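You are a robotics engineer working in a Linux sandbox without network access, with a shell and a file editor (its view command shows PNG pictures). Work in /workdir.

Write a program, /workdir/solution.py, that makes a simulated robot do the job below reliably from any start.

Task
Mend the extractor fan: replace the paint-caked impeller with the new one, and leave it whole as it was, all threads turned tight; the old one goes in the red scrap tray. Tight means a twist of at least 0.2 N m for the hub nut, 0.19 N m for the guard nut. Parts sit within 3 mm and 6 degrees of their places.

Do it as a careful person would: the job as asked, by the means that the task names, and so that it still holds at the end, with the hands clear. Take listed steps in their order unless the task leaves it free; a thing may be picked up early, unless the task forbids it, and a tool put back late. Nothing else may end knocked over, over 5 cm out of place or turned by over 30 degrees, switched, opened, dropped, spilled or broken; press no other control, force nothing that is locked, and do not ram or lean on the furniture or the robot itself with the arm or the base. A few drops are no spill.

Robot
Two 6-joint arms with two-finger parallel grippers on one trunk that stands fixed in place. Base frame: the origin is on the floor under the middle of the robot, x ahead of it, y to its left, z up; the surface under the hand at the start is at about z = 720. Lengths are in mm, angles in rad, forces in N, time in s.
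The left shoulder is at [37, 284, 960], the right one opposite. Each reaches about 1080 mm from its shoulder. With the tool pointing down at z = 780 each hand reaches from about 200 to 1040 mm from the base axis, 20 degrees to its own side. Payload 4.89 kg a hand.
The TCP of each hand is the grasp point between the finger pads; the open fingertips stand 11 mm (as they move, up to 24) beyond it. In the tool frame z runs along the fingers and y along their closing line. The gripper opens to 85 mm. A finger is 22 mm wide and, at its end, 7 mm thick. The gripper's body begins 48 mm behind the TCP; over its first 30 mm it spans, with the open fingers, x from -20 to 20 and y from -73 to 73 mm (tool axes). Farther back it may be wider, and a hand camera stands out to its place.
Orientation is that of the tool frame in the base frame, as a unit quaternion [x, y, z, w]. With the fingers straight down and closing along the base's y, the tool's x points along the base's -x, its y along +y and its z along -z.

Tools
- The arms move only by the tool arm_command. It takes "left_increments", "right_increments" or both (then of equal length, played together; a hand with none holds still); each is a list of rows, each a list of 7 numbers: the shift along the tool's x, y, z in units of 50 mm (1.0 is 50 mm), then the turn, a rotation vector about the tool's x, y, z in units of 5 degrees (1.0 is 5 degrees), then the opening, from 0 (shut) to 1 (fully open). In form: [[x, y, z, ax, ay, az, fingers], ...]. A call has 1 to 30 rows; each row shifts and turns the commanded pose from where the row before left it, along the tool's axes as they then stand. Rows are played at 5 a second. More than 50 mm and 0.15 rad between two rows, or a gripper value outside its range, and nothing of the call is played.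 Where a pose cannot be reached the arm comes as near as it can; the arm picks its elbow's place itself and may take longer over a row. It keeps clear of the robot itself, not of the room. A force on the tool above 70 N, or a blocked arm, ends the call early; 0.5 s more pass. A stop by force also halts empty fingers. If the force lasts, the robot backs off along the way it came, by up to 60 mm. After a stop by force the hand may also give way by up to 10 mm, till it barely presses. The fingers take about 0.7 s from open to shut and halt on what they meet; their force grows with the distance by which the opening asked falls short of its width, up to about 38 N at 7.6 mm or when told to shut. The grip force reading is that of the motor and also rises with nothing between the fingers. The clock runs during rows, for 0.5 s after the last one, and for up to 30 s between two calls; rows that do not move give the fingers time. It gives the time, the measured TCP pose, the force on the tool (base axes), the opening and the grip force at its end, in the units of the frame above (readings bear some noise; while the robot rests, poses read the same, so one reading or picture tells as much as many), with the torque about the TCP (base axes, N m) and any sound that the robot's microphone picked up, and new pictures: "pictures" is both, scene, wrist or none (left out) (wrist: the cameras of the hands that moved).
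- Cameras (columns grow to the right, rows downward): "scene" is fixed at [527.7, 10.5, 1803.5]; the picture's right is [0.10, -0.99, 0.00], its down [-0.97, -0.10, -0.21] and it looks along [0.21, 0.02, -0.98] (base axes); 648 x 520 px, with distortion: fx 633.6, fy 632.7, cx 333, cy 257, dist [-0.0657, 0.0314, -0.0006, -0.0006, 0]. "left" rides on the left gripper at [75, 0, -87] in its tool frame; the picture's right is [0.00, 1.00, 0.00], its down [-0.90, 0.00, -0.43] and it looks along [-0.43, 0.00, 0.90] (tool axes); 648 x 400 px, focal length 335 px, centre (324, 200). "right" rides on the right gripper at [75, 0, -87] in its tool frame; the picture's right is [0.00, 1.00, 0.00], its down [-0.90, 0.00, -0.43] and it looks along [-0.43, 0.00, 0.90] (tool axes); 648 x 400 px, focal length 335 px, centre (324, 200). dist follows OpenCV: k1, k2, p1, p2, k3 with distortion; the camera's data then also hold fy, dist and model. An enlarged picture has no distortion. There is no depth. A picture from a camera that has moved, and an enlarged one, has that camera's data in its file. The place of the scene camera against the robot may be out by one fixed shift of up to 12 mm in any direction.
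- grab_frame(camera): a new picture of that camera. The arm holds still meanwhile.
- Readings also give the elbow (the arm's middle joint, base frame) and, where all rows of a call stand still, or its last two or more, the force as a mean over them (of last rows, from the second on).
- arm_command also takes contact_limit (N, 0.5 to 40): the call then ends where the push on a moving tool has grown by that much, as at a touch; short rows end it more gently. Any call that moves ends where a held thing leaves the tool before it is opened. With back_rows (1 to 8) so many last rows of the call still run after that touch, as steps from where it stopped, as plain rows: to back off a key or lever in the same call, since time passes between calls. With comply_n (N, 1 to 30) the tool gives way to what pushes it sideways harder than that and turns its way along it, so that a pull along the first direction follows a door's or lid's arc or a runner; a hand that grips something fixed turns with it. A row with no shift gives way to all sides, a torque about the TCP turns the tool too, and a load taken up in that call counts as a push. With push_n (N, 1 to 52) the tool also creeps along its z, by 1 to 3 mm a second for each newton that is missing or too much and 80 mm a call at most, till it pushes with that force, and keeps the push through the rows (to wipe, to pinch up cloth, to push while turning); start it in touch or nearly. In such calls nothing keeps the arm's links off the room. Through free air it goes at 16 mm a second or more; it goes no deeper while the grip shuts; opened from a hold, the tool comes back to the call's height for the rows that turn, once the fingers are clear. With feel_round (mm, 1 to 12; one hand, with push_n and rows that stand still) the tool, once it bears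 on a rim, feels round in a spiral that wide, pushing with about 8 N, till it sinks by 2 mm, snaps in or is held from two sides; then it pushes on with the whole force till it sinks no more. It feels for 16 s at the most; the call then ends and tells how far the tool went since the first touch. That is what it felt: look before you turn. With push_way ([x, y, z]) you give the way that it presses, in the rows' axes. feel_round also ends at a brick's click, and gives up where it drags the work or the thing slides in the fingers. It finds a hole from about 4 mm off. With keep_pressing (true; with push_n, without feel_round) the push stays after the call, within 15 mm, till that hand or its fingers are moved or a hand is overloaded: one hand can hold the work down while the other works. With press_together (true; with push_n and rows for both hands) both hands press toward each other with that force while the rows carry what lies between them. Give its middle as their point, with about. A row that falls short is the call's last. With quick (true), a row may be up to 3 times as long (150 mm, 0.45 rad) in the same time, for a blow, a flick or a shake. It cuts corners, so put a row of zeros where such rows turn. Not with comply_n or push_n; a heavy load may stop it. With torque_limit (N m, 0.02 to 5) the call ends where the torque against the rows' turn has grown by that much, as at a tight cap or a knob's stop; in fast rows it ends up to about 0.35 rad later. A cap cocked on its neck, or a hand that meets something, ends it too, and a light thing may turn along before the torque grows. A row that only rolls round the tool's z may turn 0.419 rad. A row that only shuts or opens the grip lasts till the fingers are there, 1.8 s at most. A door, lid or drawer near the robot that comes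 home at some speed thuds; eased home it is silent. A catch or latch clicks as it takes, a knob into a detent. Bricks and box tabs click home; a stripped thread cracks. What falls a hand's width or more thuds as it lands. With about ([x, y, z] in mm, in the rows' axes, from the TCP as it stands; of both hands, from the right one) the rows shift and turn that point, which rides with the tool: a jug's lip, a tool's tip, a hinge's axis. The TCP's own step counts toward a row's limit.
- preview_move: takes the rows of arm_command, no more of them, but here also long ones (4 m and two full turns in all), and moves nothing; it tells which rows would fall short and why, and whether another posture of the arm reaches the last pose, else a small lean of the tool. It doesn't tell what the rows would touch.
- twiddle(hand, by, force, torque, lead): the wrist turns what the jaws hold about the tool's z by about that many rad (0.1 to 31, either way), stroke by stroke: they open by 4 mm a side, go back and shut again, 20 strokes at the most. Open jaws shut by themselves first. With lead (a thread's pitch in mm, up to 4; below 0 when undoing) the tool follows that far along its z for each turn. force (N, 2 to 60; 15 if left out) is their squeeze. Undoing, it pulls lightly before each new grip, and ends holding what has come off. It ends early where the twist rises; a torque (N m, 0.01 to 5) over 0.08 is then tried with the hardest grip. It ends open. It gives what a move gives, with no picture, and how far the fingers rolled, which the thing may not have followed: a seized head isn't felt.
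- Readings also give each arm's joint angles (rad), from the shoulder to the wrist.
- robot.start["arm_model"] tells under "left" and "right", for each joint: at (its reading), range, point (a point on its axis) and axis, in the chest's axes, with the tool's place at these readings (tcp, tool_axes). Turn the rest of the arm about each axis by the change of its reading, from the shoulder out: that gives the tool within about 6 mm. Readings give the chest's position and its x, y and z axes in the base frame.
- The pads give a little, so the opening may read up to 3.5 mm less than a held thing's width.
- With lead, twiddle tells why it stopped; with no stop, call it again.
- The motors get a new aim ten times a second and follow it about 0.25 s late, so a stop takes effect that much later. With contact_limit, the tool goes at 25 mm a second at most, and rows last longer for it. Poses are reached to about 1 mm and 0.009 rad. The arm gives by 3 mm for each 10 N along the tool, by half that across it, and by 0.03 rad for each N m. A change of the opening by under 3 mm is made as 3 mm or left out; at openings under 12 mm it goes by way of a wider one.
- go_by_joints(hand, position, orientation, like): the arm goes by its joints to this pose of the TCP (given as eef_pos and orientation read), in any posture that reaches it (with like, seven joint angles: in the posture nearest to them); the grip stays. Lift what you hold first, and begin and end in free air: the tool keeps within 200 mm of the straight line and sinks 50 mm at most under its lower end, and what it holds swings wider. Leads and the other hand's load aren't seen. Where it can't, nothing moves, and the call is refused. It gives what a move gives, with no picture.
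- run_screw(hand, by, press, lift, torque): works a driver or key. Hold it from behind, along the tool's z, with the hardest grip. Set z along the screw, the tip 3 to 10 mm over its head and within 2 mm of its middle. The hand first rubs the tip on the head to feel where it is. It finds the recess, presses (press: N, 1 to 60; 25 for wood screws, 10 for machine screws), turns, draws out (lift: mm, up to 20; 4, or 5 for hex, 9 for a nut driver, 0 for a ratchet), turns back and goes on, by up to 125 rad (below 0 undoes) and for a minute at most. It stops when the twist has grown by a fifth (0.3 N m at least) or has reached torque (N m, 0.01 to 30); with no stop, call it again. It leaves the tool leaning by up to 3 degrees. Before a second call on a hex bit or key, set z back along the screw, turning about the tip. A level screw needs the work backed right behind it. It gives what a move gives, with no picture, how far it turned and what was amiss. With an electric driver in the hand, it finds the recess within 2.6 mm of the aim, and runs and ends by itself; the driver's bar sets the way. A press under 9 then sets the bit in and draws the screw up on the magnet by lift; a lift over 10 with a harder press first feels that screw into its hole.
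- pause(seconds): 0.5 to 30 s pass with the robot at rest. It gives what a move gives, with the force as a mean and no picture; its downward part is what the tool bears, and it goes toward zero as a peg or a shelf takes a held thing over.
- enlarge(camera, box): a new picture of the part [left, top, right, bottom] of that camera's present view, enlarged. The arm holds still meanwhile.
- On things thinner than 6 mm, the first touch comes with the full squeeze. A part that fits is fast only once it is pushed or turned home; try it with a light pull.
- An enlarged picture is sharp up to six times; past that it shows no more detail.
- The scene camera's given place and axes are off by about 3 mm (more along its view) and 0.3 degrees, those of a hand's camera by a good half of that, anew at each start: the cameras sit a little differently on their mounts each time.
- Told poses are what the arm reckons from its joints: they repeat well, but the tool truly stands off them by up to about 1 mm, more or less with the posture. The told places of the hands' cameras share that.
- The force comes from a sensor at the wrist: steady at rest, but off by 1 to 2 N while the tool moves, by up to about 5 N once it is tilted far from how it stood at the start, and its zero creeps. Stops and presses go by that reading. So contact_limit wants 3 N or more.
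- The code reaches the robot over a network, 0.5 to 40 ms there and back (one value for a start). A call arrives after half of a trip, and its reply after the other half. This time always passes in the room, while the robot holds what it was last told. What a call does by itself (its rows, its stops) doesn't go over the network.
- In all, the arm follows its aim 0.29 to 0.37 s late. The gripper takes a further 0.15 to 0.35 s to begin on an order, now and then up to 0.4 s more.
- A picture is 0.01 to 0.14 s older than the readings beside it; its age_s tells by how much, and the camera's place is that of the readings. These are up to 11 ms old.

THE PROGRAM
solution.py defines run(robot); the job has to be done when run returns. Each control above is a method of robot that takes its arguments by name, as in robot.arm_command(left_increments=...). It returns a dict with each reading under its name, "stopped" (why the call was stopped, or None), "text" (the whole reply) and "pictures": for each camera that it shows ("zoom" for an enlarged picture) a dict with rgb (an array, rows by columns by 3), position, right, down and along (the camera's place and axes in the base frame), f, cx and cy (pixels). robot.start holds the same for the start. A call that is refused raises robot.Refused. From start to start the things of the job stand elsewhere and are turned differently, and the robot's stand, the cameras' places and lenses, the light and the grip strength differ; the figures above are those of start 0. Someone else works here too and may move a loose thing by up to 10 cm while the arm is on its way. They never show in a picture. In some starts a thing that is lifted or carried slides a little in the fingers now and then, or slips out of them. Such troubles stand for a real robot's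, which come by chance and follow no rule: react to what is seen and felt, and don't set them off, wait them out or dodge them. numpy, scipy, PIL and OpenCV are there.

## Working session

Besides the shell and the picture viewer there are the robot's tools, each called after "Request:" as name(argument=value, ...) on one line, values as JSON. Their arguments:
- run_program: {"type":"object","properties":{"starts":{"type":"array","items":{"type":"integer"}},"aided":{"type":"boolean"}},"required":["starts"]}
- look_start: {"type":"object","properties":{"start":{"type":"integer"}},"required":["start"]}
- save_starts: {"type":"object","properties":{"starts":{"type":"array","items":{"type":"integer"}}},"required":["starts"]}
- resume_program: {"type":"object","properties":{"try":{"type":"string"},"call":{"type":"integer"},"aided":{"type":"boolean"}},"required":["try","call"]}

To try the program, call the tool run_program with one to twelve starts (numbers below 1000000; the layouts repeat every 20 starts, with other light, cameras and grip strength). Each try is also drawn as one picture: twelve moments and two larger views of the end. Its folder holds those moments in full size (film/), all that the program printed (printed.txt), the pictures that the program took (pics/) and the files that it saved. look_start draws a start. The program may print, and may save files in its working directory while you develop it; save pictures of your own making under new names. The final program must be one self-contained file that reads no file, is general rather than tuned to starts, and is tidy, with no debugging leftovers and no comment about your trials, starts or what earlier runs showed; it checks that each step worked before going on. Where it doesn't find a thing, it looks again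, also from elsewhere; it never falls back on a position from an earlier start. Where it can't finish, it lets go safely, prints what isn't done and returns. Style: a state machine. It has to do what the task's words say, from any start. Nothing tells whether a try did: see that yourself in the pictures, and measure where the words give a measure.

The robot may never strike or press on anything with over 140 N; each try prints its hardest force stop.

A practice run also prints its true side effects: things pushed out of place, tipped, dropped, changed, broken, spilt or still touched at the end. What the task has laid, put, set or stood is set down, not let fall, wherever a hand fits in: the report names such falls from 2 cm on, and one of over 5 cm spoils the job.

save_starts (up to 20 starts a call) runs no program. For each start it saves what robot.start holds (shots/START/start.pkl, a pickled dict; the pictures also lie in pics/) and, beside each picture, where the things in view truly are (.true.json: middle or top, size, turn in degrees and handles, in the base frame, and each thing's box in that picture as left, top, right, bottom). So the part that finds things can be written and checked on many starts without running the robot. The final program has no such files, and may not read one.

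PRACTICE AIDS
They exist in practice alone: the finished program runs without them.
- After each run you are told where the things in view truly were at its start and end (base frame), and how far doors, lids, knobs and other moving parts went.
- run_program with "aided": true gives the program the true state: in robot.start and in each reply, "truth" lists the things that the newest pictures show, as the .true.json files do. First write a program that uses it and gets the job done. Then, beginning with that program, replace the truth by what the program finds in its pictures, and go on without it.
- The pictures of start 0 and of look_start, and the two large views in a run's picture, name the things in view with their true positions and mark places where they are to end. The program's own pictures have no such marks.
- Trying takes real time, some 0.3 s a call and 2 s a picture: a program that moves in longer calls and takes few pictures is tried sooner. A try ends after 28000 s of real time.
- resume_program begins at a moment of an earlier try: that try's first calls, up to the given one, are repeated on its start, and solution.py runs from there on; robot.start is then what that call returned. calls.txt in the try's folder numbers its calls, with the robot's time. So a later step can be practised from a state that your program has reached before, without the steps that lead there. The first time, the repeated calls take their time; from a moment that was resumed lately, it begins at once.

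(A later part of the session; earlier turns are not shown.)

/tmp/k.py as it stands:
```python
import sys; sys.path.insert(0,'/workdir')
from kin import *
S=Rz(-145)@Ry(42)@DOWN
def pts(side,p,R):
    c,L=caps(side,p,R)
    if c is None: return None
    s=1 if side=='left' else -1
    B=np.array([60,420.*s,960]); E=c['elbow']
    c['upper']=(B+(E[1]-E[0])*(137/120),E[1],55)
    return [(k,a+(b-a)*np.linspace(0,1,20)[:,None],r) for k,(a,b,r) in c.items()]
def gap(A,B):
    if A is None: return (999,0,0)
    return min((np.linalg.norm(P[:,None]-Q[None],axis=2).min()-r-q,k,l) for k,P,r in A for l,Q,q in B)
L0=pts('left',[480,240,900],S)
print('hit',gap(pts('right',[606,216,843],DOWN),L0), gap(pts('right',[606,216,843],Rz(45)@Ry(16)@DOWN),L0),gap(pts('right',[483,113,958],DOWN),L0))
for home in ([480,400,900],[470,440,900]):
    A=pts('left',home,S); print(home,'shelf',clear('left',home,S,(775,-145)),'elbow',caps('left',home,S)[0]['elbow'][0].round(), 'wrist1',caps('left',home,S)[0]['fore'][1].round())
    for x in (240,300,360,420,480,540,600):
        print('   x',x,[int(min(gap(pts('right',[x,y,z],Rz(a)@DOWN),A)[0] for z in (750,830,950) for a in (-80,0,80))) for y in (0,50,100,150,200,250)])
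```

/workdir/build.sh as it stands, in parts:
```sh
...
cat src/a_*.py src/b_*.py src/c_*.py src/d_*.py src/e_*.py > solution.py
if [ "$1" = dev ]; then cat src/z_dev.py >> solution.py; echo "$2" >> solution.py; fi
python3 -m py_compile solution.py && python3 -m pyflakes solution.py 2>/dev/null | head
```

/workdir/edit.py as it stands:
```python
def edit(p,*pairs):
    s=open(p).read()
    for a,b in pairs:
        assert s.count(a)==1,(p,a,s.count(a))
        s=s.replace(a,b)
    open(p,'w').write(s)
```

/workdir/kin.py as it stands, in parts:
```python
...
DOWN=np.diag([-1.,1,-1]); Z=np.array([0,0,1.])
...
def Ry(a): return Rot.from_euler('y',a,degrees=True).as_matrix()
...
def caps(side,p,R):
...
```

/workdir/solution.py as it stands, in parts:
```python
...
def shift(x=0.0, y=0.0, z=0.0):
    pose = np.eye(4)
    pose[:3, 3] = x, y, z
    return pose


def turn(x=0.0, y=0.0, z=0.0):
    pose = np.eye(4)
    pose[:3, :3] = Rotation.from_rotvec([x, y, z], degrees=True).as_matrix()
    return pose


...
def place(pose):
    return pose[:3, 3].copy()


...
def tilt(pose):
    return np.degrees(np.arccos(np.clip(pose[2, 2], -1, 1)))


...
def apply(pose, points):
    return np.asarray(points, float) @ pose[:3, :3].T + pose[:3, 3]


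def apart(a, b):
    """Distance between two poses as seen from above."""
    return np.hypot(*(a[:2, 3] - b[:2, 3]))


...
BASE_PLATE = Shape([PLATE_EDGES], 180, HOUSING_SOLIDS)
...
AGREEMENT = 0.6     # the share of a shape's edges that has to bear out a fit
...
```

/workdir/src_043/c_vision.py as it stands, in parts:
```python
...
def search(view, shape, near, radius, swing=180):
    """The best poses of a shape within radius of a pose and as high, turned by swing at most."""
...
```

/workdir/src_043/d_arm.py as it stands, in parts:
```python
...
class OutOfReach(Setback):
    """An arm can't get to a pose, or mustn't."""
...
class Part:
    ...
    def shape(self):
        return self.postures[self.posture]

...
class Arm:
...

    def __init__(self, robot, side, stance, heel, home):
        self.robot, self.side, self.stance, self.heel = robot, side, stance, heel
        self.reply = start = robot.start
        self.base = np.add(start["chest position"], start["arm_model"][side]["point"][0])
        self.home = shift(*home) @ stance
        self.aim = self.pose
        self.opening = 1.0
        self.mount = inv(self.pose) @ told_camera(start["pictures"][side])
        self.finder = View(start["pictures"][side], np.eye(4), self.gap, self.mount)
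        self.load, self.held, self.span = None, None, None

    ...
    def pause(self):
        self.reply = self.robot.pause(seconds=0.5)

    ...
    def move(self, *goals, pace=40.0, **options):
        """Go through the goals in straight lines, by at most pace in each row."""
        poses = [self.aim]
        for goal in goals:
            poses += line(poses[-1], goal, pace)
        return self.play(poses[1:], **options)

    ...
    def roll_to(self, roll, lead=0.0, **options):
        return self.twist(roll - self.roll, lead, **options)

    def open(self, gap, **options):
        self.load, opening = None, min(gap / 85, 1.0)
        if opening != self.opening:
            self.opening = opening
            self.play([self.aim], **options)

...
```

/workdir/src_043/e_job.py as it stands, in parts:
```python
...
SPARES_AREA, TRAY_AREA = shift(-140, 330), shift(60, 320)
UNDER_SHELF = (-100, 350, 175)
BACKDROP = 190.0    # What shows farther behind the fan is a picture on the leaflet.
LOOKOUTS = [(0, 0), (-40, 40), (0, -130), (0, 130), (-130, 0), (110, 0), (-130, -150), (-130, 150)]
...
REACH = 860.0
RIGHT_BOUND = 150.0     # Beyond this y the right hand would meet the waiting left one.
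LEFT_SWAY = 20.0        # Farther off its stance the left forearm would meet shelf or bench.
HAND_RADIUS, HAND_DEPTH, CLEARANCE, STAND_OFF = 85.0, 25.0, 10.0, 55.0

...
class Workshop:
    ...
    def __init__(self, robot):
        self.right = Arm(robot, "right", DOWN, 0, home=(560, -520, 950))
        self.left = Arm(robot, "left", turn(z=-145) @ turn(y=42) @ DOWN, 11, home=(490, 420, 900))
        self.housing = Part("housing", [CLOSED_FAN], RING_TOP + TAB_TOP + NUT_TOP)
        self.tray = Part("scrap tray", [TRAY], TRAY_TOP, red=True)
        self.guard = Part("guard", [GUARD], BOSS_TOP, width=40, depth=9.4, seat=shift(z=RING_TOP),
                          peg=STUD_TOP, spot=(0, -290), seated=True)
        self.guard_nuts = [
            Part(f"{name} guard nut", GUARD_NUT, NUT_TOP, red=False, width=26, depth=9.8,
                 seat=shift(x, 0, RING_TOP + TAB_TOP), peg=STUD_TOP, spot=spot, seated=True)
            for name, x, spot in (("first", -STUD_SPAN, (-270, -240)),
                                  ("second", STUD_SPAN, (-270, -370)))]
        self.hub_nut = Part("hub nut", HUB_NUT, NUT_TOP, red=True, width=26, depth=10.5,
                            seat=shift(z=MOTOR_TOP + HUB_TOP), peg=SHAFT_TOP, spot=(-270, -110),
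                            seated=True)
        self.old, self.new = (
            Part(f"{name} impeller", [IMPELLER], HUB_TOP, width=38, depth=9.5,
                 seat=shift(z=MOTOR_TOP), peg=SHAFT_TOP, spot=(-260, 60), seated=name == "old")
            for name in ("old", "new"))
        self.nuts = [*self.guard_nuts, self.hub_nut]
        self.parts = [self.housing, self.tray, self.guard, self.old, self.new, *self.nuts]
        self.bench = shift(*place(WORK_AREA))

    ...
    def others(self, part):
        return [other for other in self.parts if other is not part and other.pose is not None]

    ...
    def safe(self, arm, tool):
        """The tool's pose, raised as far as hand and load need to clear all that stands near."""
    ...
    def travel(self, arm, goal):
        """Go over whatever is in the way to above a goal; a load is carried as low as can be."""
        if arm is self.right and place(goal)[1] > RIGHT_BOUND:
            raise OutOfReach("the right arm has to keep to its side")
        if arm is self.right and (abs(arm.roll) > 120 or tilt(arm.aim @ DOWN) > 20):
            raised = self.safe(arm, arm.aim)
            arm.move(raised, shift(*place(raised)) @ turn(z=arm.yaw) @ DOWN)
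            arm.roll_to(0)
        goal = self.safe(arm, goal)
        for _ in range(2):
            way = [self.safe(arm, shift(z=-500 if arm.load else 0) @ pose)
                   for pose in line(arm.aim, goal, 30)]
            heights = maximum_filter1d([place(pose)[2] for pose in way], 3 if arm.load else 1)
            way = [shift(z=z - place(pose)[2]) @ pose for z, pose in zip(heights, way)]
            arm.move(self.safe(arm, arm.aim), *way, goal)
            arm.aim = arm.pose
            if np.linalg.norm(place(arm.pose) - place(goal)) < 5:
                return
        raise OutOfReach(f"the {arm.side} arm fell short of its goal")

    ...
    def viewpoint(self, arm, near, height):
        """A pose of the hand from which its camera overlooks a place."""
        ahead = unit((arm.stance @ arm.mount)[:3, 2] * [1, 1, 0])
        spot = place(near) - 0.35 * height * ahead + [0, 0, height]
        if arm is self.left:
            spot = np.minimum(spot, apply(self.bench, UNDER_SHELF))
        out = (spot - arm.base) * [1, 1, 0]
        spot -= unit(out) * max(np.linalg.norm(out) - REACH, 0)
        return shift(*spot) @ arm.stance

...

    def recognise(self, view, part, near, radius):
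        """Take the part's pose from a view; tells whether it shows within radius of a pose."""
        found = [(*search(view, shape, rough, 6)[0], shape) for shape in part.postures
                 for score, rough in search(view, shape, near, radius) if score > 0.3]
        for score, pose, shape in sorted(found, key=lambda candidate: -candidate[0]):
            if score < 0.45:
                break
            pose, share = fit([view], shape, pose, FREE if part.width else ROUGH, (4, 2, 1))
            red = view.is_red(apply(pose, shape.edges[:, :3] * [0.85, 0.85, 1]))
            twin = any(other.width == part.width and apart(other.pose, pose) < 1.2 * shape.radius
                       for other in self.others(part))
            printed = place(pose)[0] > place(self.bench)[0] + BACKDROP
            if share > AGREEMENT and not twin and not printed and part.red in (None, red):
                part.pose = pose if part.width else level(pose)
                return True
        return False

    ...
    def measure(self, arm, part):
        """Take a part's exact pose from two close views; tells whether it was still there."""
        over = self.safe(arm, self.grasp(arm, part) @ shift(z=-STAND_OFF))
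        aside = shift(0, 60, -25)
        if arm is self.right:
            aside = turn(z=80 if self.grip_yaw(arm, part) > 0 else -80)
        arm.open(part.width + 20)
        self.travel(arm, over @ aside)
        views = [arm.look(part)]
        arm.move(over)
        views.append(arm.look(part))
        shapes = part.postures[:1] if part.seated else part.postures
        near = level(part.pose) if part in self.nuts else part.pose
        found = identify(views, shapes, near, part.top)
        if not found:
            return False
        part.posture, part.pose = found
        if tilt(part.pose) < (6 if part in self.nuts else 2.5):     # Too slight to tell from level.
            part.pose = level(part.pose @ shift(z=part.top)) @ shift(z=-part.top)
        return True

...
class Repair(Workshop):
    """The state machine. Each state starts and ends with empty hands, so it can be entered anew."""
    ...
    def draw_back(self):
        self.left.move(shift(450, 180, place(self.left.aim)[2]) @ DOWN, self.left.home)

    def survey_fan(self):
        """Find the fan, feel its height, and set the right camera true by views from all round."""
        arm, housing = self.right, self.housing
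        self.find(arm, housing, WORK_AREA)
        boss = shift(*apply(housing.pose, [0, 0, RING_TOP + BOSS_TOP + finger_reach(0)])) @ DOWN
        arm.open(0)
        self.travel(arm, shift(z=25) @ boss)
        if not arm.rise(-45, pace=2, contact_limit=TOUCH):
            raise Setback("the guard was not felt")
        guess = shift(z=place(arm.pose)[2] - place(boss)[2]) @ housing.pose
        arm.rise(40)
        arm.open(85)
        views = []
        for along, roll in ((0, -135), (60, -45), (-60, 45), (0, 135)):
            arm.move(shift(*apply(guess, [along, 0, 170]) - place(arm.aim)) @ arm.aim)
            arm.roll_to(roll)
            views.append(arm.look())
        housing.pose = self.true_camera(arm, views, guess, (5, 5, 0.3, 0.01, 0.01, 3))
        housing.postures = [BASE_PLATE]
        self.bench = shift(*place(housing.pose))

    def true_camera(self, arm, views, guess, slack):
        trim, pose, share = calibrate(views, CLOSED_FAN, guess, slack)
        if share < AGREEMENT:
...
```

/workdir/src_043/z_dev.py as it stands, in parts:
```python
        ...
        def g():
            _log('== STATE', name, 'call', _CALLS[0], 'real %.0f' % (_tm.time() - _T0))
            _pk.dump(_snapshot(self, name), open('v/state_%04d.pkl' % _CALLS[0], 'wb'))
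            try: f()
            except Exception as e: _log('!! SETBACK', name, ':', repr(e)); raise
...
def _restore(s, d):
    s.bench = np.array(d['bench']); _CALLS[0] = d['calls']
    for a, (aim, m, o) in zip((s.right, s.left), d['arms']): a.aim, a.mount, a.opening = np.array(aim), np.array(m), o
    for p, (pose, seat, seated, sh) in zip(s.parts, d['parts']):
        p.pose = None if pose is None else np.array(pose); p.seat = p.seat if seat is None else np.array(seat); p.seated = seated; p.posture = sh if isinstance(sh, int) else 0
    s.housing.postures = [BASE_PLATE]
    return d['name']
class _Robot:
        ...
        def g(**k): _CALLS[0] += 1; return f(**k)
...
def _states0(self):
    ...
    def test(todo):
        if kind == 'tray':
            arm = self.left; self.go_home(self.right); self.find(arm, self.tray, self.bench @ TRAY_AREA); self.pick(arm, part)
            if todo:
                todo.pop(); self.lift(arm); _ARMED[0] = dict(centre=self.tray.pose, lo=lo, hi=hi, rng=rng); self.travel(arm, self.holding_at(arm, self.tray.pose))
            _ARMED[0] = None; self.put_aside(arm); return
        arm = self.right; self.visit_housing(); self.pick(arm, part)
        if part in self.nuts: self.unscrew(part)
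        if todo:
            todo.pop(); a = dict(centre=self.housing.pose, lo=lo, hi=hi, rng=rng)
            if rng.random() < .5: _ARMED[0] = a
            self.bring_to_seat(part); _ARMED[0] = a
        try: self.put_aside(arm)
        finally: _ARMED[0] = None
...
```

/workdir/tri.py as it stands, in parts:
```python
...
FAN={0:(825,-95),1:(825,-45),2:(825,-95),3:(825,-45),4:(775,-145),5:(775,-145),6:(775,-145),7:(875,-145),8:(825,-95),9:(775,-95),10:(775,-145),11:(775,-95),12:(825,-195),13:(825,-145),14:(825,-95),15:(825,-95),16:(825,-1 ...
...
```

```bash
cd /workdir && python3 - <<'E'
import glob,re,numpy as np,collections
rows=[];nr=0
for f in sorted(glob.glob('runs/0[2-4]*_start*/log.txt')):
    L=open(f).read().split('\n')
    if any('DROPTEST' in l for l in L[:15]) or not any('== END' in l for l in L[-3:]): continue
    if not any('find the fan' in l for l in L[:20]): continue
    nr+=1
    mv=[]
    for l in L:
        m=re.match(r'\s+#\d+ (.) (\S+)\s+t=([\d.]+) n(\d+) \[([^\]]*)\]',l)
        if m: mv.append((m[1],m[2].replace('_play_drop<',''),float(m[3]),np.array([float(x) for x in m[5].split()])))
        if 'SETBACK' in l and ('slipped' in l):
            k=max(i for i,x in enumerate(mv) if x[1].startswith('open') or 'shut' in x[1])
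            d=mv[-1][3]-mv[k][3]
            rows.append((re.search(r'SETBACK (.*) :',l)[1],mv[-1][0],mv[-1][1][:10],round(np.hypot(*d[:2])),round(d[2]),round(mv[-1][2]-mv[k][2],1),f[5:-8]))
print(nr,len(rows))
for r in sorted(rows): print(*r)
E
```

```text
84 47
fetch the new impeller l travel<put 0 11 3.8 037_start98
fetch the new impeller l travel<put 120 8 4.8 027_start66
fetch the new impeller l travel<put 220 9 5.4 027_start56
put on the guard r travel 86 103 4.9 043_start115
put on the guard r travel<bri 55 101 4.8 030_start89
put on the guard r travel<bri 74 103 4.7 030_start90
put on the new impeller r lift<bring 0 18 3.7 022_start41
put on the new impeller r travel<bri 55 110 5.0 037_start97
put on the new impeller r travel<bri 80 110 5.3 022_start54
put on the new impeller r travel<bri 120 111 5.8 027_start58
put the old impeller in the scrap tray l travel<scr 162 42 5.4 022_start45
put the old impeller in the scrap tray l travel<scr 163 16 5.4 038_start103
take off the first guard nut r travel 423 -73 15.7 043_start50
take off the first guard nut r travel<put 423 -73 16.0 036_start289
take off the guard r travel<put 262 -58 7.0 036_start213
take off the guard r travel<put 265 -62 7.0 037_start97
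take off the hub nut r travel<put 58 18 8.7 030_start81
take off the hub nut r travel<put 220 12 15.2 022_start49
take off the hub nut r travel<put 220 13 15.0 022_start41
take off the hub nut r travel<put 221 13 15.2 036_start262
take off the hub nut r travel<put 259 -48 16.7 030_start81
take off the hub nut r travel<put 291 -48 15.7 022_start42
take off the hub nut r travel<put 291 -47 16.3 037_start92
take off the old impeller r lift<put_a 0 68 5.3 037_start101
take off the old impeller r lift<put_a 1 44 4.4 027_start59
take off the old impeller r travel<put 194 75 7.9 037_start91
take off the old impeller r travel<put 219 58 8.2 022_start42
take off the second guard nut r travel 282 -65 14.8 043_start50
take off the second guard nut r travel 282 -64 15.0 043_start117
take off the second guard nut r travel<put 176 -71 14.1 036_start228
take off the second guard nut r travel<put 204 -73 14.2 022_start41
take off the second guard nut r travel<put 302 -64 15.4 037_start96
take off the second guard nut r travel<put 392 -72 16.1 037_start91
tighten the first guard nut r travel 142 110 7.8 043_start121
tighten the first guard nut r travel<bri 79 104 7.5 037_start97
tighten the first guard nut r travel<bri 137 97 8.1 027_start62
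tighten the first guard nut r travel<bri 326 112 9.4 038_start108
tighten the hub nut r travel<bri 56 111 7.7 036_start243
tighten the hub nut r travel<bri 76 111 7.6 022_start41
tighten the hub nut r travel<bri 80 111 7.9 036_start243
tighten the hub nut r travel<bri 140 111 8.1 022_start41
tighten the hub nut r travel<bri 162 110 8.3 022_start49
tighten the hub nut r travel<bri 229 109 8.8 022_start42
tighten the second guard nut r travel 126 17 7.4 043_start122
tighten the second guard nut r travel<bri 141 18 7.6 036_start228
tighten the second guard nut r travel<bri 178 109 8.0 027_start57
tighten the second guard nut r travel<bri 205 17 10.5 027_start57
```

```bash
cd /workdir && grep -v "search\| fit " runs/044_start61/log.txt | tail -16 | cut -c1-230; n=$(grep -n "DROP old" runs/044_start60/log.txt | tail -1 | cut -d: -f1); sed -n "$((n)),$((n+75))p" runs/044_start60/log.txt | grep -v search | cut -c1-190 | head -24
```

```text
  #751 r _play_drop<travel          t=1275.3 n11 [353.   13.3 959.3] e [0.1 0.  0.1] [ 0.1 -0.1  0.3] F [-0.2, -0.8, -0.1] Tz 0.02 gap 58.4 j6 41 
  #752 r _play_drop<open            t=1276.5 n1 [353.1  13.4 959.2] e [ 0.1  0.1 -0.1] [-0.  0.  0.] F [-0.1, -0.8, -0.3] Tz 0.01 gap 85.3 j6 41 
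  #755 r _play_drop<open            t=1279.0 n1 [353.1  13.4 959.2] e [ 0.1  0.1 -0.1] [-0.  0.  0.] F [0.4, -0.7, -0.3] Tz 0.01 gap 58.4 j6 41 
  #756 r _play_drop<travel          t=1281.9 n12 [562.7  13.3 811.2] e [-0.8 -1.4 -0.9] [-0.2  0.  -0.2] F [0.1, -0.6, 0.1] Tz 0.01 gap 58.4 j6 -51 
  #759 r _play_drop<measure         t=1285.6 n10 [563.6  14.6 812.7] e [ 0.1 -0.1  0.6] [ 0.1  0.1 -0.3] F [0.2, -0.9, -0.2] Tz 0.01 gap 58.4 j6 29 
  #762 r _play_drop<travel          t=1293.2 n7 [594.   12.8 959.3] e [ 1.1 -0.5  0.1] [ 0.2  0.5 -0.1] F [0.1, -0.7, -0.3] Tz -0.01 gap 58.4 j6 28 
  #763 r _play_drop<open            t=1294.6 n1 [594.   12.8 959.3] e [0. 0. 0.] [-0. -0.  0.] F [0.2, -0.8, -0.2] Tz 0.0 gap 85.3 j6 28 
  #766 r _play_drop<open            t=1297.2 n1 [594.   12.8 959.3] e [0. 0. 0.] [-0. -0.  0.] F [0.0, -0.8, -0.6] Tz -0.01 gap 58.4 j6 28 
  #767 r _play_drop<travel          t=1300.4 n13 [560.5  14.5 815.1] e [ 0.3 -0.2 -0.2] [-0.1 -0.5  0. ] F [-0.3, -0.6, 0.0] Tz 0.04 gap 58.4 j6 -50 
  #770 r _play_drop<measure         t=1304.2 n11 [560.3  14.7 815.1] e [ 0.1 -0.  -0.2] [ 0.1  0.2 -0. ] F [0.0, -1.0, -0.2] Tz 0.02 gap 58.4 j6 30 
  #773 r _play_drop<travel          t=1314.1 n12 [ 353.6 -136.8  960.5] e [ 0.7 -0.1  1.3] [0.1 0.5 0.2] F [-0.1, -0.6, -0.6] Tz 0.01 gap 58.4 j6 25 
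  #774 r _play_drop<open            t=1315.5 n1 [ 353.6 -136.8  960.6] e [0.  0.  0.1] [-0.1 -0.   0. ] F [0.1, -1.0, -0.3] Tz 0.01 gap 85.3 j6 25 
!! SETBACK drop test 1 : Setback('the old impeller is nowhere to be seen')
  #777 r _play_drop<release         t=1322.0 n1 [ 353.9 -136.7  990.8] e [0.1 0.2 0.3] [ 0.  -0.1 -0. ] F [-0.2, -1.1, -0.6] Tz 0.0 gap 85.3 j6 25 
  #778 r _play_drop<travel          t=1326.0 n17 [ 558.1 -518.6  952.7] e [-1.9  1.4  2.7] [0.2 0.3 0. ] F [0.4, -0.9, -0.4] Tz 0.02 gap 85.3 j6 -27 stopped in row 17 (right hand): the arm was blocked (forearm on something outside
== END real 1424
   DROP old impeller row 8 hand at [-94.61 -81.41  78.67]
!! SETBACK drop test 3 : Setback('the old impeller slipped out of the fingers')
  #493 l _play_drop<open            t=776.7 n1 [806.9 168.9 806.9] e [-0.5  0.3 -0.9] [ 0.  -0.1 -0. ] F [0.0, 0.6, 0.9] Tz -0.1 gap 44.9 j6 -135 
  #494 l _play_drop<release         t=777.6 n1 [790.2 157.3 829.6] e [-0.8  0.3 -0.5] [-0.1 -0.1 -0.1] F [0.1, 0.7, 0.8] Tz -0.09 gap 44.9 j6 -134 
== STATE drop test 3 call 494 real 930
  #495 l _play_drop<travel          t=779.4 n6 [724.4 169.6 901.4] e [-0.5  0.4 -1. ] [ 0.1 -0.1 -0.1] F [-0.4, 1.0, 0.3] Tz -0.15 gap 44.9 j6 -133 
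  #496 l _play_drop<open            t=780.9 n1 [724.5 169.6 901.5] e [0.1 0.  0.1] [-0.3  0.3 -0.1] F [0.0, 0.7, 0.6] Tz -0.1 gap 84.6 j6 -133 
      fit recognise<find TRAY v [81] [901.3  250.67 728.13   0.39   0.02] d [ 0.39 -0.35  0.69] stray 1.51 share 1.00
  #499 l _play_drop<open            t=783.4 n1 [724.4 169.6 901.5] e [0.  0.  0.1] [-0.3  0.5 -0.1] F [-0.2, 0.6, 0.3] Tz -0.11 gap 57.7 j6 -133 
  #500 l _play_drop<travel          t=785.2 n6 [797.5  89.4 866.7] e [-0.8  0.1  0.9] [-0.3  0.1  0.1] F [0.0, 0.7, 0.5] Tz -0.09 gap 57.7 j6 -128 
  #503 l _play_drop<measure         t=787.3 n2 [777.9 148.3 847.9] e [0.3 0.1 0.1] [-0.4 -0.1  0.1] F [0.0, 1.0, 0.7] Tz -0.1 gap 57.7 j6 -133 
      fit identify<measure IMPELLER v [82, 83] [834.06 184.36 727.1    2.44 -58.63] d [-0.27  0.93 -0.65] stray 3.43 share 0.17
  #506 l _play_drop<travel          t=790.1 n5 [725.1 127.3 902.1] e [ 0.2  0.2 -0.3] [ 0.  -0.3 -0.1] F [-0.1, 0.9, 0.8] Tz -0.12 gap 57.7 j6 -129 
  #507 l _play_drop<open            t=791.3 n1 [725.1 127.3 902.1] e [0. 0. 0.] [-0. -0. -0.] F [-0.2, 1.0, 0.8] Tz -0.14 gap 85.0 j6 -129 
      fit recognise<find IMPELLER v [84] [753.44 127.07 735.59  12.04 -80.37] d [-4.03  3.02 12.16] stray 24.86 share 1.00
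      fit recognise<find IMPELLER v [84] [ 702.17  176.58  728.7     1.39 -110.25] d [ 0.7  -1.47  5.27] stray 7.47 share 0.86
      fit recognise<find IMPELLER v [84] [752.91 126.91 736.35  12.41 -80.71] d [  7.45   2.86 -13.09] stray 31.59 share 0.80
      fit recognise<find IMPELLER v [84] [750.7  122.14 736.85  12.27  -8.8 ] d [  3.23   4.09 -12.59] stray 26.70 share 0.51
      fit recognise<find IMPELLER v [84] [754.62 113.89 746.09  21.48 -16.61] d [ 1.16 -0.16 -3.35] stray 5.02 share 0.42
      fit recognise<find IMPELLER v [84] [753.39 127.12 736.1   12.2  136.44] d [ -6.07  -0.93 -13.34] stray 36.43 share 1.00
      fit recognise<find IMPELLER v [84] [ 753.36  127.52  736.77   13.16 -151.71] d [ -0.1   -4.53 -12.67] stray 25.95 share 0.72
      fit recognise<find IMPELLER v [84] [ 753.35  127.11  736.16   12.27 -151.92] d [  3.88  -0.94 -13.28] stray 23.64 share 1.00
  #510 l _play_drop<travel          t=800.1 n4 [707.7 167.3 902.9] e [0.5 0.2 0.5] [-0.2  0.2 -0.2] F [0.0, 0.9, 0.5] Tz -0.1 gap 85.0 j6 -132 
```

View /workdir/runs/044_start61/film.png

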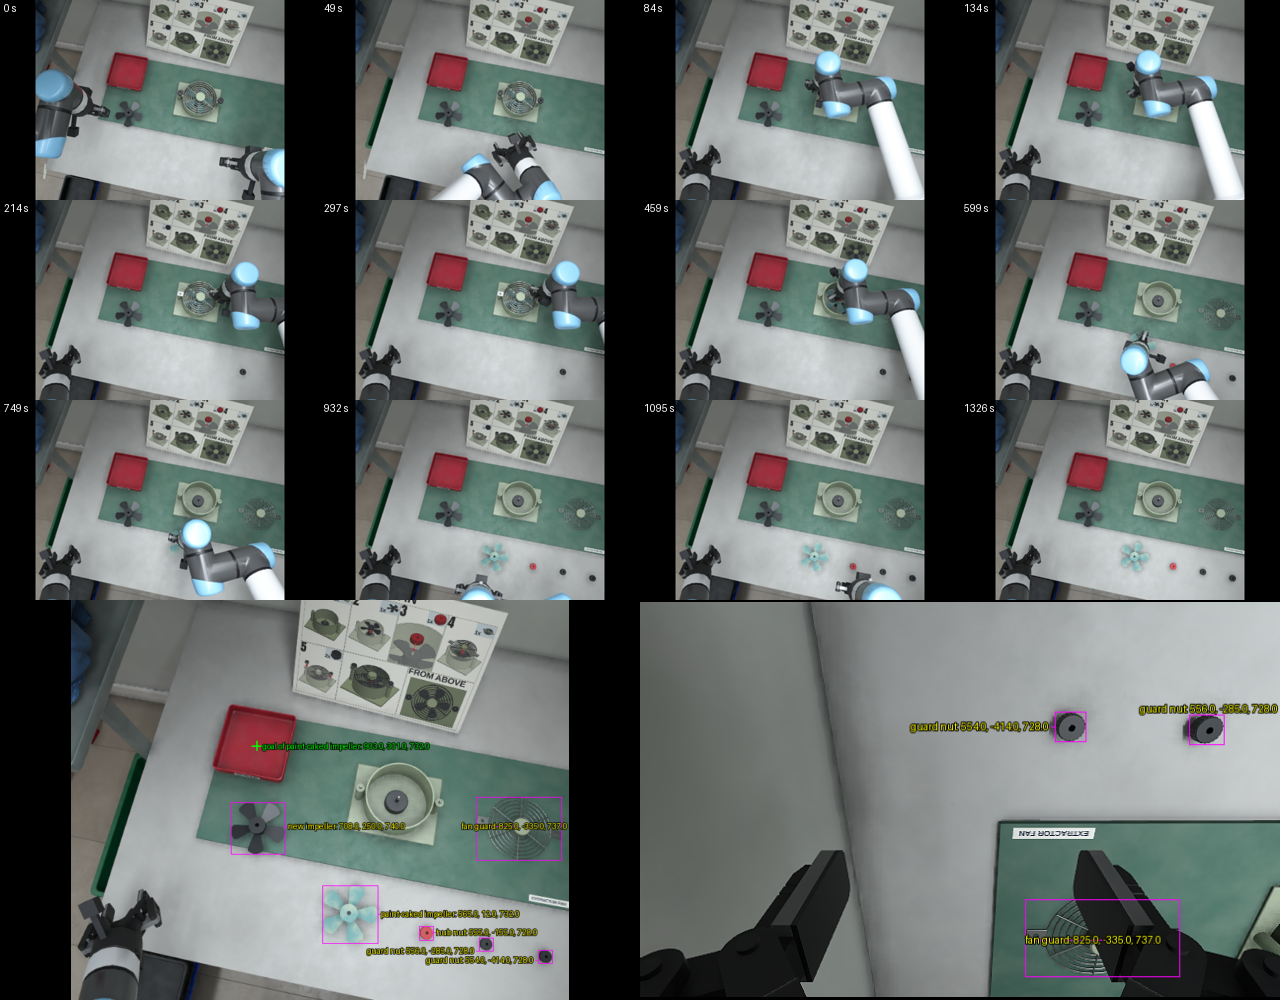

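```bash
cd /workdir && tail -4 runs/044_start61/calls.txt | cut -c1-400; grep -h "arm was blocked" runs/0*/log.txt | grep -v SETBACK | cut -c1-200; python3 - <<'E'
import sys; sys.path.insert(0,'/workdir')
from kin import *
for p in ([354,-137,991],[420,-260,978],[490,-390,964],[560,-520,950]):
    c,L=caps('right',p,DOWN); print(p,{k:(v[0].round().tolist(),v[1].round().tolist()) for k,v in c.items() if k in('elbow','fore','w1')})
E
```

```text
775 1316.5 s pause
776 1316.5 s grab_frame
777 1322.0 s arm_command
778 1326.0 s arm_command
  #572 l _play_drop<grip            t=872.1 n21 [782.1 160.8 812.4] e [-4.  -4.9 27.4] [-0.  -0.5 -0.1] F [0.3, -0.4, 0.6] Tz 0.08 gap 58.3 j6 -147 stopped in row 21 (left hand): the arm was blocked (
  #588 l _play_drop<grip            t=891.8 n21 [780.8 161.1 811.8] e [-5.4 -4.6 26.6] [ 0.  -0.5 -0.1] F [0.0, 0.0, 0.8] Tz 0.03 gap 58.3 j6 -146 stopped in row 21 (left hand): the arm was blocked (f
  #604 l _play_drop<grip            t=911.1 n21 [780.4 160.7 811.9] e [-6.2 -5.  27.8] [-0.3 -0.8 -0.2] F [-0.1, 0.5, 0.7] Tz -0.06 gap 58.3 j6 -146 stopped in row 20 (left hand): the arm was blocked 
  #684 l _play_drop<open            t=1014.2 n1 [781.6 101.9 789.9] e [ 1.7 -1.1 10.5] [-0.1 -1.1  0.2] F [-0.4, 4.8, 5.8] Tz -0.24 gap 34.8 j6 -139 stopped in row 1 (left hand): the arm was blocked (
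  #778 r _play_drop<travel          t=1326.0 n17 [ 558.1 -518.6  952.7] e [-1.9  1.4  2.7] [0.2 0.3 0. ] F [0.4, -0.9, -0.4] Tz 0.02 gap 85.3 j6 -27 stopped in row 17 (right hand): the arm was blocked
[354, -137, 991] {'elbow': ([-23.0, -428.0, 1378.0], [-73.0, -320.0, 1378.0]), 'fore': ([-15.0, -447.0, 1378.0], [316.0, -294.0, 1233.0]), 'w1': ([325.0, -312.0, 1233.0], [266.0, -185.0, 1233.0])}
[420, -260, 978] {'elbow': ([-31.0, -399.0, 1375.0], [-40.0, -280.0, 1375.0]), 'fore': ([-30.0, -419.0, 1375.0], [329.0, -394.0, 1220.0]), 'w1': ([331.0, -414.0, 1220.0], [321.0, -274.0, 1220.0])}
[490, -390, 964] {'elbow': ([28.0, -384.0, 1383.0], [57.0, -268.0, 1383.0]), 'fore': ([23.0, -403.0, 1383.0], [362.0, -489.0, 1206.0]), 'w1': ([357.0, -508.0, 1206.0], [391.0, -372.0, 1206.0])}
[560, -520, 950] {'elbow': ([116.0, -418.0, 1382.0], [170.0, -310.0, 1382.0]), 'fore': ([107.0, -436.0, 1382.0], [414.0, -589.0, 1192.0]), 'w1': ([405.0, -607.0, 1192.0], [467.0, -482.0, 1192.0])}
```

```bash
cd /workdir && ls runs/044_start61/film | tail -4; cat > /tmp/wall.py <<'E'
import cv2,glob,numpy as np,sys
sys.path.insert(0,'/workdir')
from tri import FAN
seen={}
for f in sorted(glob.glob('runs/0[34]*_start*/film.png')):
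    run=f.split('/')[1]; s=int(run.split('start')[1])%20
    if run[:3] not in('030','036','037','038','043'): continue
    im=cv2.imread(f)[602:997,640:1280].astype('f4').mean(2); im=cv2.GaussianBlur(im,(0,0),1.5)
    ys=[]
    for r in (20,60,100,140):
        p=im[r-3:r+4].mean(0); d=p[8:]+p[:-8]-2*p[4:-4]; c=d[:260].argmax()+4
        u,v=c/.988,r/.988
        ray=np.array([.43,0,-.9])+(u-324)/335*np.array([0,1,0])+(v-200)/335*np.array([.9,0,.43])
        P=np.array([485,-520,1037.])+ray*317/-ray[2]; ys.append(round(P[1]-FAN[s][1]))
    seen.setdefault((s,tuple(FAN[s][:2])),[]).append(int(np.median(ys)))
for k in sorted(seen): print(k,seen[k])
E
python3 /tmp/wall.py; grep -n "did not get round" -B6 -A16 runs/043_start121/log.txt | grep -v search | cut -c1-170 | grep "fit\|SETB"
```

```text
08_749s.png
09_932s.png
10_1095s.png
11_1326s.png
(0, (825, -95)) [-602, -602, -605]
(1, (825, -45)) [-602, -602, -603, -600]
(2, (825, -95)) [-602, -596, -604, -596]
(3, (825, -45)) [-602, -606, -601, -603]
(4, (775, -145)) [-604, -603, -602, -606, -600]
(5, (775, -145)) [-607, -602, -603]
(6, (775, -145)) [-605, -605]
(7, (875, -145)) [-602, -597]
(8, (825, -95)) [-601, -601, -602, -600]
(9, (775, -95)) [-600, -603, -601, -602]
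(10, (775, -145)) [-598, -601, -602]
(11, (775, -95)) [-596, -605]
(12, (825, -195)) [-605, -604]
(13, (825, -145)) [-605, -602, -602]
(14, (825, -95)) [-598, -602]
(15, (825, -95)) [-598, -603]
(16, (825, -145)) [-603, -609, -603]
(17, (825, -195)) [-600, -600, -601]
(18, (775, -145)) [-601, -608]
(19, (775, -145)) [-604, -601, -605]
698-      fit identify<measure GUARD_NUT[1] v [94, 95] [ 555.6  -409.99  719.93   14.97  147.09] d [ 1.65  3.81 -1.4 ] stray 4.38 share 0.61
701-      fit identify<measure GUARD_NUT[2] v [94, 95] [ 554.31 -413.63  717.32    1.39 -162.19] d [ 0.92  0.21 -2.91] stray 3.59 share 0.63
703-      fit grip<pick GUARD_NUT[0] v [96] [ 554.01 -413.82  719.21    0.    146.51] d [-0.17  0.1  -0.  ] stray 0.20 share 0.03
704:!! SETBACK tighten the second guard nut : Setback('the fingers did not get round the second guard nut')
709-      fit follow_housing<visit_housing BASE_PLATE v [97] [824.38 -44.45 726.69   0.   -90.  ] d [-0.41 -0.16 -0.  ] stray 0.55 share 1.00
715-      fit identify<measure GUARD_NUT[0] v [98, 99] [ 548.26 -414.23  716.55    0.02  146.51] d [ 0.05 -0.02 -0.  ] stray 0.06 share 0.01
718-      fit identify<measure GUARD_NUT[1] v [98, 99] [ 554.   -408.24  682.53    0.03  146.51] d [-0.03 -0.07 -0.02] stray 0.09 share 0.01
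```

```bash
cd /workdir && cat > /tmp/k3.py <<'E'
import sys; sys.path.insert(0,'/workdir')
from kin import *
exec(open('/tmp/k.py').read().split("L0=")[0].split("from kin import *")[1])
fans=sorted({tuple(FAN[i][:2]) for i in range(20)})
def wall(p,R,fan):
    A=pts('right',p,R)
    return 999 if A is None else int(min(P[:,1].min()-r for k,P,r in A)-(fan[1]-602))
print('check',wall([558,-518.6,952],DOWN,(825,-45)))
print('wall clearance, min over fans; rows dx, cols dy -330 -370 -400 -430 -460')
for dx in (-480,-370,-270,-170,-70,0,60):
    print(dx,[min(wall([f[0]+dx,f[1]+dy,z],DOWN,f) for f in fans for z in (750,830,950)) for dy in (-330,-370,-400,-430,-460)])
print('tip over',[min(wall([f[0]-270,f[1]+dy,740],Ry(a)@DOWN,f) for f in fans for a in (60,30,0,-30)) for dy in (-330,-370,-400,-430)])
def leftposes(f,dx,dy):
    p=np.array([f[0]+dx,f[1]+dy,760]); return [p,p+S@[0,0,-55],p+S@[0,60,-80]]
for home in ((-265,-475,222),(-270,-400,222),(-200,-400,222),(-100,-400,222),(-50,-400,222),(-100,-380,170),(-380,-380,222)):
    out=[]
    for name,P in (('cal',lambda f:[np.array([f[0]-200,f[1]+30,903])]),('spot',lambda f:leftposes(f,-260,60)),('moved',lambda f:leftposes(f,-260,-40)+leftposes(f,-330,-10)+leftposes(f,-190,-10)),
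                   ('look',lambda f:[np.array([f[0]-260-66+a,f[1]+60-46+b,903]) for a,b in((0,0),(0,-130),(-130,0),(-130,-150))])):
        out.append((name,int(min(gap(pts('right',[f[0]+home[0],f[1]+home[1],728+home[2]],DOWN),B)[0] for f in fans for B in [pts('left',p,S) for p in P(f)] if B))))
    print(home,out,'wall',min(wall([f[0]+home[0],f[1]+home[1],728+home[2]],DOWN,f) for f in fans))
E
python3 /tmp/k3.py
```

```text
check -2
wall clearance, min over fans; rows dx, cols dy -330 -370 -400 -430 -460
-480 [120, 102, 89, 74, 59]
-370 [107, 81, 62, 43, 24]
-270 [101, 72, 50, 29, 7]
-170 [97, 66, 42, 19, -3]
-70 [95, 62, 37, 13, -10]
0 [93, 59, 34, 9, -14]
60 [92, 58, 32, 7, -17]
tip over [88, 52, 26, 0]
(-265, -475, 222) [('cal', 187), ('spot', 116), ('moved', 27), ('look', -88)] wall -3
(-270, -400, 222) [('cal', 193), ('spot', 122), ('moved', 39), ('look', -72)] wall 50
(-200, -400, 222) [('cal', 189), ('spot', 123), ('moved', 38), ('look', -79)] wall 44
(-100, -400, 222) [('cal', 170), ('spot', 118), ('moved', 33), ('look', -90)] wall 39
(-50, -400, 222) [('cal', 148), ('spot', 107), ('moved', 28), ('look', -92)] wall 36
(-100, -380, 170) [('cal', 164), ('spot', 114), ('moved', 32), ('look', -91)] wall 55
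(-380, -380, 222) [('cal', 193), ('spot', 119), ('moved', 34), ('look', -59)] wall 76
```

```bash
cd /workdir && cat > /tmp/k4.py <<'E'
exec(open('/tmp/k3.py').read().split("print('check'")[0])
for home in ((-300,-400,222),(-380,-420,222)):
  print(home,'wall',min(wall([f[0]+home[0],f[1]+home[1],728+home[2]],DOWN,f) for f in fans))
  for f in ((775,-145),(825,-195),(825,-45)):
    A=pts('right',[f[0]+home[0],f[1]+home[1],728+home[2]],DOWN); print(' fan',f,'cols y abs -300 -250 -200 -150 -100')
    for x in (330,400,470,540,620):
        r=[min(gap(pts('left',[x,y,z],S),A) for z in (760,830,903)) for y in (-300,-250,-200,-150,-100)]
        print('   x',x,[int(g[0]) for g in r],r[2][1:])
E
python3 /tmp/k4.py
```

```text
(-300, -400, 222) wall 53
 fan (775, -145) cols y abs -300 -250 -200 -150 -100
   x 330 [-70, -54, -49, -25, 13] ('w3', 'upper')
   x 400 [-12, 3, 19, 32, 59] ('w3', 'upper')
   x 470 [46, 57, 79, 97, 117] ('w2', 'upper')
   x 540 [35, 72, 114, 152, 179] ('w3', 'w2')
   x 620 [40, 90, 135, 177, 221] ('w3', 'w2')
 fan (825, -195) cols y abs -300 -250 -200 -150 -100
   x 330 [-79, -66, -62, -26, 19] ('w3', 'upper')
   x 400 [-25, -6, 5, 22, 54] ('w3', 'upper')
   x 470 [34, 47, 70, 85, 108] ('w2', 'upper')
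   x 540 [73, 103, 121, 146, 169] ('w2', 'upper')
   x 620 [92, 116, 161, 202, 226] ('w3', 'w2')
 fan (825, -45) cols y abs -300 -250 -200 -150 -100
   x 330 [-46, -34, -20, -12, 18] ('w3', 'upper')
   x 400 [14, 21, 40, 53, 72] ('w2', 'upper')
   x 470 [23, 53, 79, 115, 135] ('w3', 'w2')
   x 540 [-9, 23, 54, 94, 139] ('w3', 'w2')
   x 620 [-49, -4, 43, 93, 143] ('w2', 'grip')
(-380, -420, 222) wall 52
 fan (775, -145) cols y abs -300 -250 -200 -150 -100
   x 330 [-83, -65, -61, -29, 8] ('w3', 'upper')
   x 400 [-25, -6, 3, 24, 56] ('w3', 'upper')
   x 470 [32, 48, 71, 85, 110] ('w2', 'upper')
   x 540 [60, 95, 123, 148, 170] ('w2', 'upper')
   x 620 [79, 125, 172, 203, 227] ('w3', 'grip')
 fan (825, -195) cols y abs -300 -250 -200 -150 -100
   x 330 [-83, -66, -62, -26, 19] ('w3', 'upper')
   x 400 [-25, -6, 3, 23, 55] ('w3', 'upper')
   x 470 [32, 48, 70, 85, 108] ('w2', 'upper')
   x 540 [78, 103, 121, 146, 170] ('w2', 'upper')
   x 620 [112, 146, 183, 202, 225] ('w2', 'upper')
 fan (825, -45) cols y abs -300 -250 -200 -150 -100
   x 330 [-57, -43, -34, -18, 17] ('w3', 'upper')
   x 400 [1, 13, 33, 43, 67] ('w2', 'upper')
   x 470 [2, 26, 59, 100, 127] ('w3', 'w2')
   x 540 [-32, 14, 63, 107, 150] ('w2', 'grip')
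   x 620 [-32, 14, 63, 112, 162] ('w3', 'grip')
```

```bash
cd /workdir && python3 - <<'E'
from edit import edit
edit('src/d_arm.py',
("def __init__(self, robot, side, stance, heel, home):","def __init__(self, robot, side, stance, heel):"),
("""        self.home = shift(*home) @ stance
        self.aim = self.pose
""","""        self.aim = self.home = self.pose
"""))
edit('src/e_job.py',
("""UNDER_SHELF = (-100, 350, 175)
""",""),
("""RIGHT_BOUND = 150.0     # Beyond this y the right hand would meet the waiting left one.
LEFT_SWAY = 20.0        # Farther off its stance the left forearm would meet shelf or bench.
""","""LEFT_HOME = shift(490, 420, 900)        # from the robot
RIGHT_HOME = shift(-300, -400, 220)     # from the fan
VIEWING_ROOM = {"left": [(-330, -30, 0), (-100, 350, 175)],
                "right": [(-480, -400, 0), (100, 180, 400)]}
WALL_BOUND = -435.0     # Farther right of the fan the right forearm would meet the wall.
SIDE_BOUND = 150.0      # Farther left of the robot the right hand would meet the waiting left one.
LEFT_SWAY = 20.0        # Farther off its stance the left forearm would meet shelf or bench.
"""),
(", DOWN, 0, home=(560, -520, 950))",", DOWN, 0)"),
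(", 11, home=(490, 420, 900))",", 11)"),
("(-270, -240)","(-270, -215)"),("(-270, -370)","(-270, -330)"),("(-270, -110)","(-270, -100)"),
("""        if arm is self.right and place(goal)[1] > RIGHT_BOUND:
            raise OutOfReach("the right arm has to keep to its side")
        if arm is self.right and (abs(arm.roll) > 120 or tilt(arm.aim @ DOWN) > 20):
            raised = self.safe(arm, arm.aim)
            arm.move(raised, shift(*place(raised)) @ turn(z=arm.yaw) @ DOWN)
            arm.roll_to(0)
""","""        if arm is self.right:
            if not place(self.bench)[1] + WALL_BOUND < place(goal)[1] < SIDE_BOUND:
                raise OutOfReach("the right arm has no room there")
            if abs(arm.roll) > 120 or tilt(arm.aim @ DOWN) > 20:
                raised = self.safe(arm, arm.aim)
                arm.move(raised, shift(*place(raised)) @ turn(z=arm.yaw) @ DOWN)
                arm.roll_to(0)
"""),
("""        if arm is self.left:
            spot = np.minimum(spot, apply(self.bench, UNDER_SHELF))
""","""        spot = np.clip(spot, *apply(self.bench, VIEWING_ROOM[arm.side]))
"""),
("""    def recognise(self, view""","""    def is_twin(self, part, pose):
        \"\"\"Whether what shows at a pose is another part of the same kind.\"\"\"
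        return any(other.width == part.width and apart(other.pose, pose) < 0.8 * part.width
                   for other in self.others(part))

    def recognise(self, view"""),
("""            twin = any(other.width == part.width and apart(other.pose, pose) < 1.2 * shape.radius
                       for other in self.others(part))
            printed = place(pose)[0] > place(self.bench)[0] + BACKDROP
            if share > AGREEMENT and not twin and not printed and part.red in (None, red):
""","""            printed = place(pose)[0] > place(self.bench)[0] + BACKDROP
            mistaken = printed or self.is_twin(part, pose) or part.red not in (None, red)
            if share > AGREEMENT and not mistaken:
"""),
("""        if not found:
            return False
""","""        if not found or self.is_twin(part, found[1]):
            return False
"""),
("""        self.left.move(shift(450, 180, place(self.left.aim)[2]) @ DOWN, self.left.home)
""","""        arm = self.left
        arm.home = LEFT_HOME @ arm.stance
        arm.move(shift(450, 180, place(arm.aim)[2]) @ DOWN, arm.home)
"""),
("""        self.bench = shift(*place(housing.pose))

""","""        self.bench = shift(*place(housing.pose))
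        arm.home = self.bench @ RIGHT_HOME @ DOWN

"""))
edit('src/z_dev.py',("    s.housing.postures = [BASE_PLATE]\n","    s.housing.postures = [BASE_PLATE]; s.left.home = LEFT_HOME @ s.left.stance; s.right.home = s.bench @ RIGHT_HOME @ DOWN\n"))
E
cat src/a_*.py src/b_*.py src/c_*.py src/d_*.py src/e_*.py > solution.py && cat >> solution.py <<'E'

def run(robot):
    w = Repair(robot); a = w.left; b = w.right
    def snap(arm, n):
        arm.pause(); p = robot.grab_frame(camera=arm.side)["pictures"][arm.side]
        cv2.imwrite("look_%s.png" % n, np.asarray(p["rgb"])[:, :, ::-1]); print(n, np.round(p["position"]), np.round(p["right"], 2), np.round(p["down"], 2), np.round(p["along"], 2))
    w.draw_back()
    b.move(shift(560, -300, 1050) @ DOWN)
    b.move(shift(560, -250, 1100) @ turn(z=90) @ DOWN)
    b.move(shift(560, -150, 1100) @ turn(x=55) @ turn(z=90) @ DOWN); snap(b, "a")
    b.move(shift(520, -150, 1100) @ turn(z=30) @ turn(x=55) @ turn(z=90) @ DOWN); snap(b, "b")
    b.move(shift(560, -250, 1100) @ turn(z=90) @ DOWN, shift(560, -250, 1100) @ DOWN)
    b.move(shift(650, -250, 1100) @ turn(z=-40) @ turn(y=-45) @ DOWN); snap(b, "c")
E
```

```text
(no output)
```

Request:
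run_program(starts=[17], aided=true)

```text
start 17: the program ran to its end; ended at 24 s after 13 calls; force stops 0; side effects: none; picture: runs/045_start17/film.png
truly, at the start (base frame, mm): new impeller middle [695.0, 90.0, 740.0], turned 159.0 degrees; fan guard middle [825.0, -195.0, 811.0], turned -90.0 degrees; hub nut middle [825.0, -195.0, 788.0], turned -90.0 degrees; guard nut middle [825.0, -109.0, 813.0], turned -90.0 degrees; guard nut middle [825.0, -281.0, 813.0], turned -90.0 degrees; paint-caked impeller middle [825.0, -198.0, 768.0], turned -90.0 degrees; fan scrap top [903.0, 151.0, 732.0], turned -90.0 degrees; red scrap tray middle [903.0, 151.0, 743.0], turned -90.0 degrees
truly, at the end (base frame, mm): new impeller middle [695.0, 90.0, 740.0], turned 159.0 degrees; fan guard middle [825.0, -195.0, 811.0], turned -90.0 degrees; hub nut middle [825.0, -195.0, 788.0], turned -90.0 degrees; guard nut middle [825.0, -109.0, 813.0], turned -90.0 degrees; guard nut middle [825.0, -281.0, 813.0], turned -90.0 degrees; paint-caked impeller middle [825.0, -198.0, 768.0], turned -90.0 degrees; fan scrap top [903.0, 151.0, 732.0], turned -90.0 degrees; fan housing middle [825.0, -195.0, 770.0], turned -90.0 degrees; extractor fan board middle [825.0, -195.0, 724.0], turned -90.0 degrees
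a [ 560. -265. 1089.] [-1. -0.  0.] [0.   0.17 0.99] [-0.    0.99 -0.17]
b [ 576. -250. 1089.] [-0.87 -0.5  -0.  ] [-0.08  0.14  0.99] [-0.49  0.85 -0.16]
c [ 562. -176. 1109.] [0.64 0.77 0.  ] [ 0.26 -0.22  0.94] [ 0.72 -0.61 -0.34]
```

```bash
cd /workdir && python3 -c "
import cv2,numpy as np
ims=[cv2.imread('runs/045_start17/look_%s.png'%n)[::-1,::-1] for n in 'abc']
cv2.imwrite('/tmp/a.png',np.vstack([np.hstack(ims[:2]),np.hstack([ims[2],ims[2]*0])]))"
```

```text
(no output)
```

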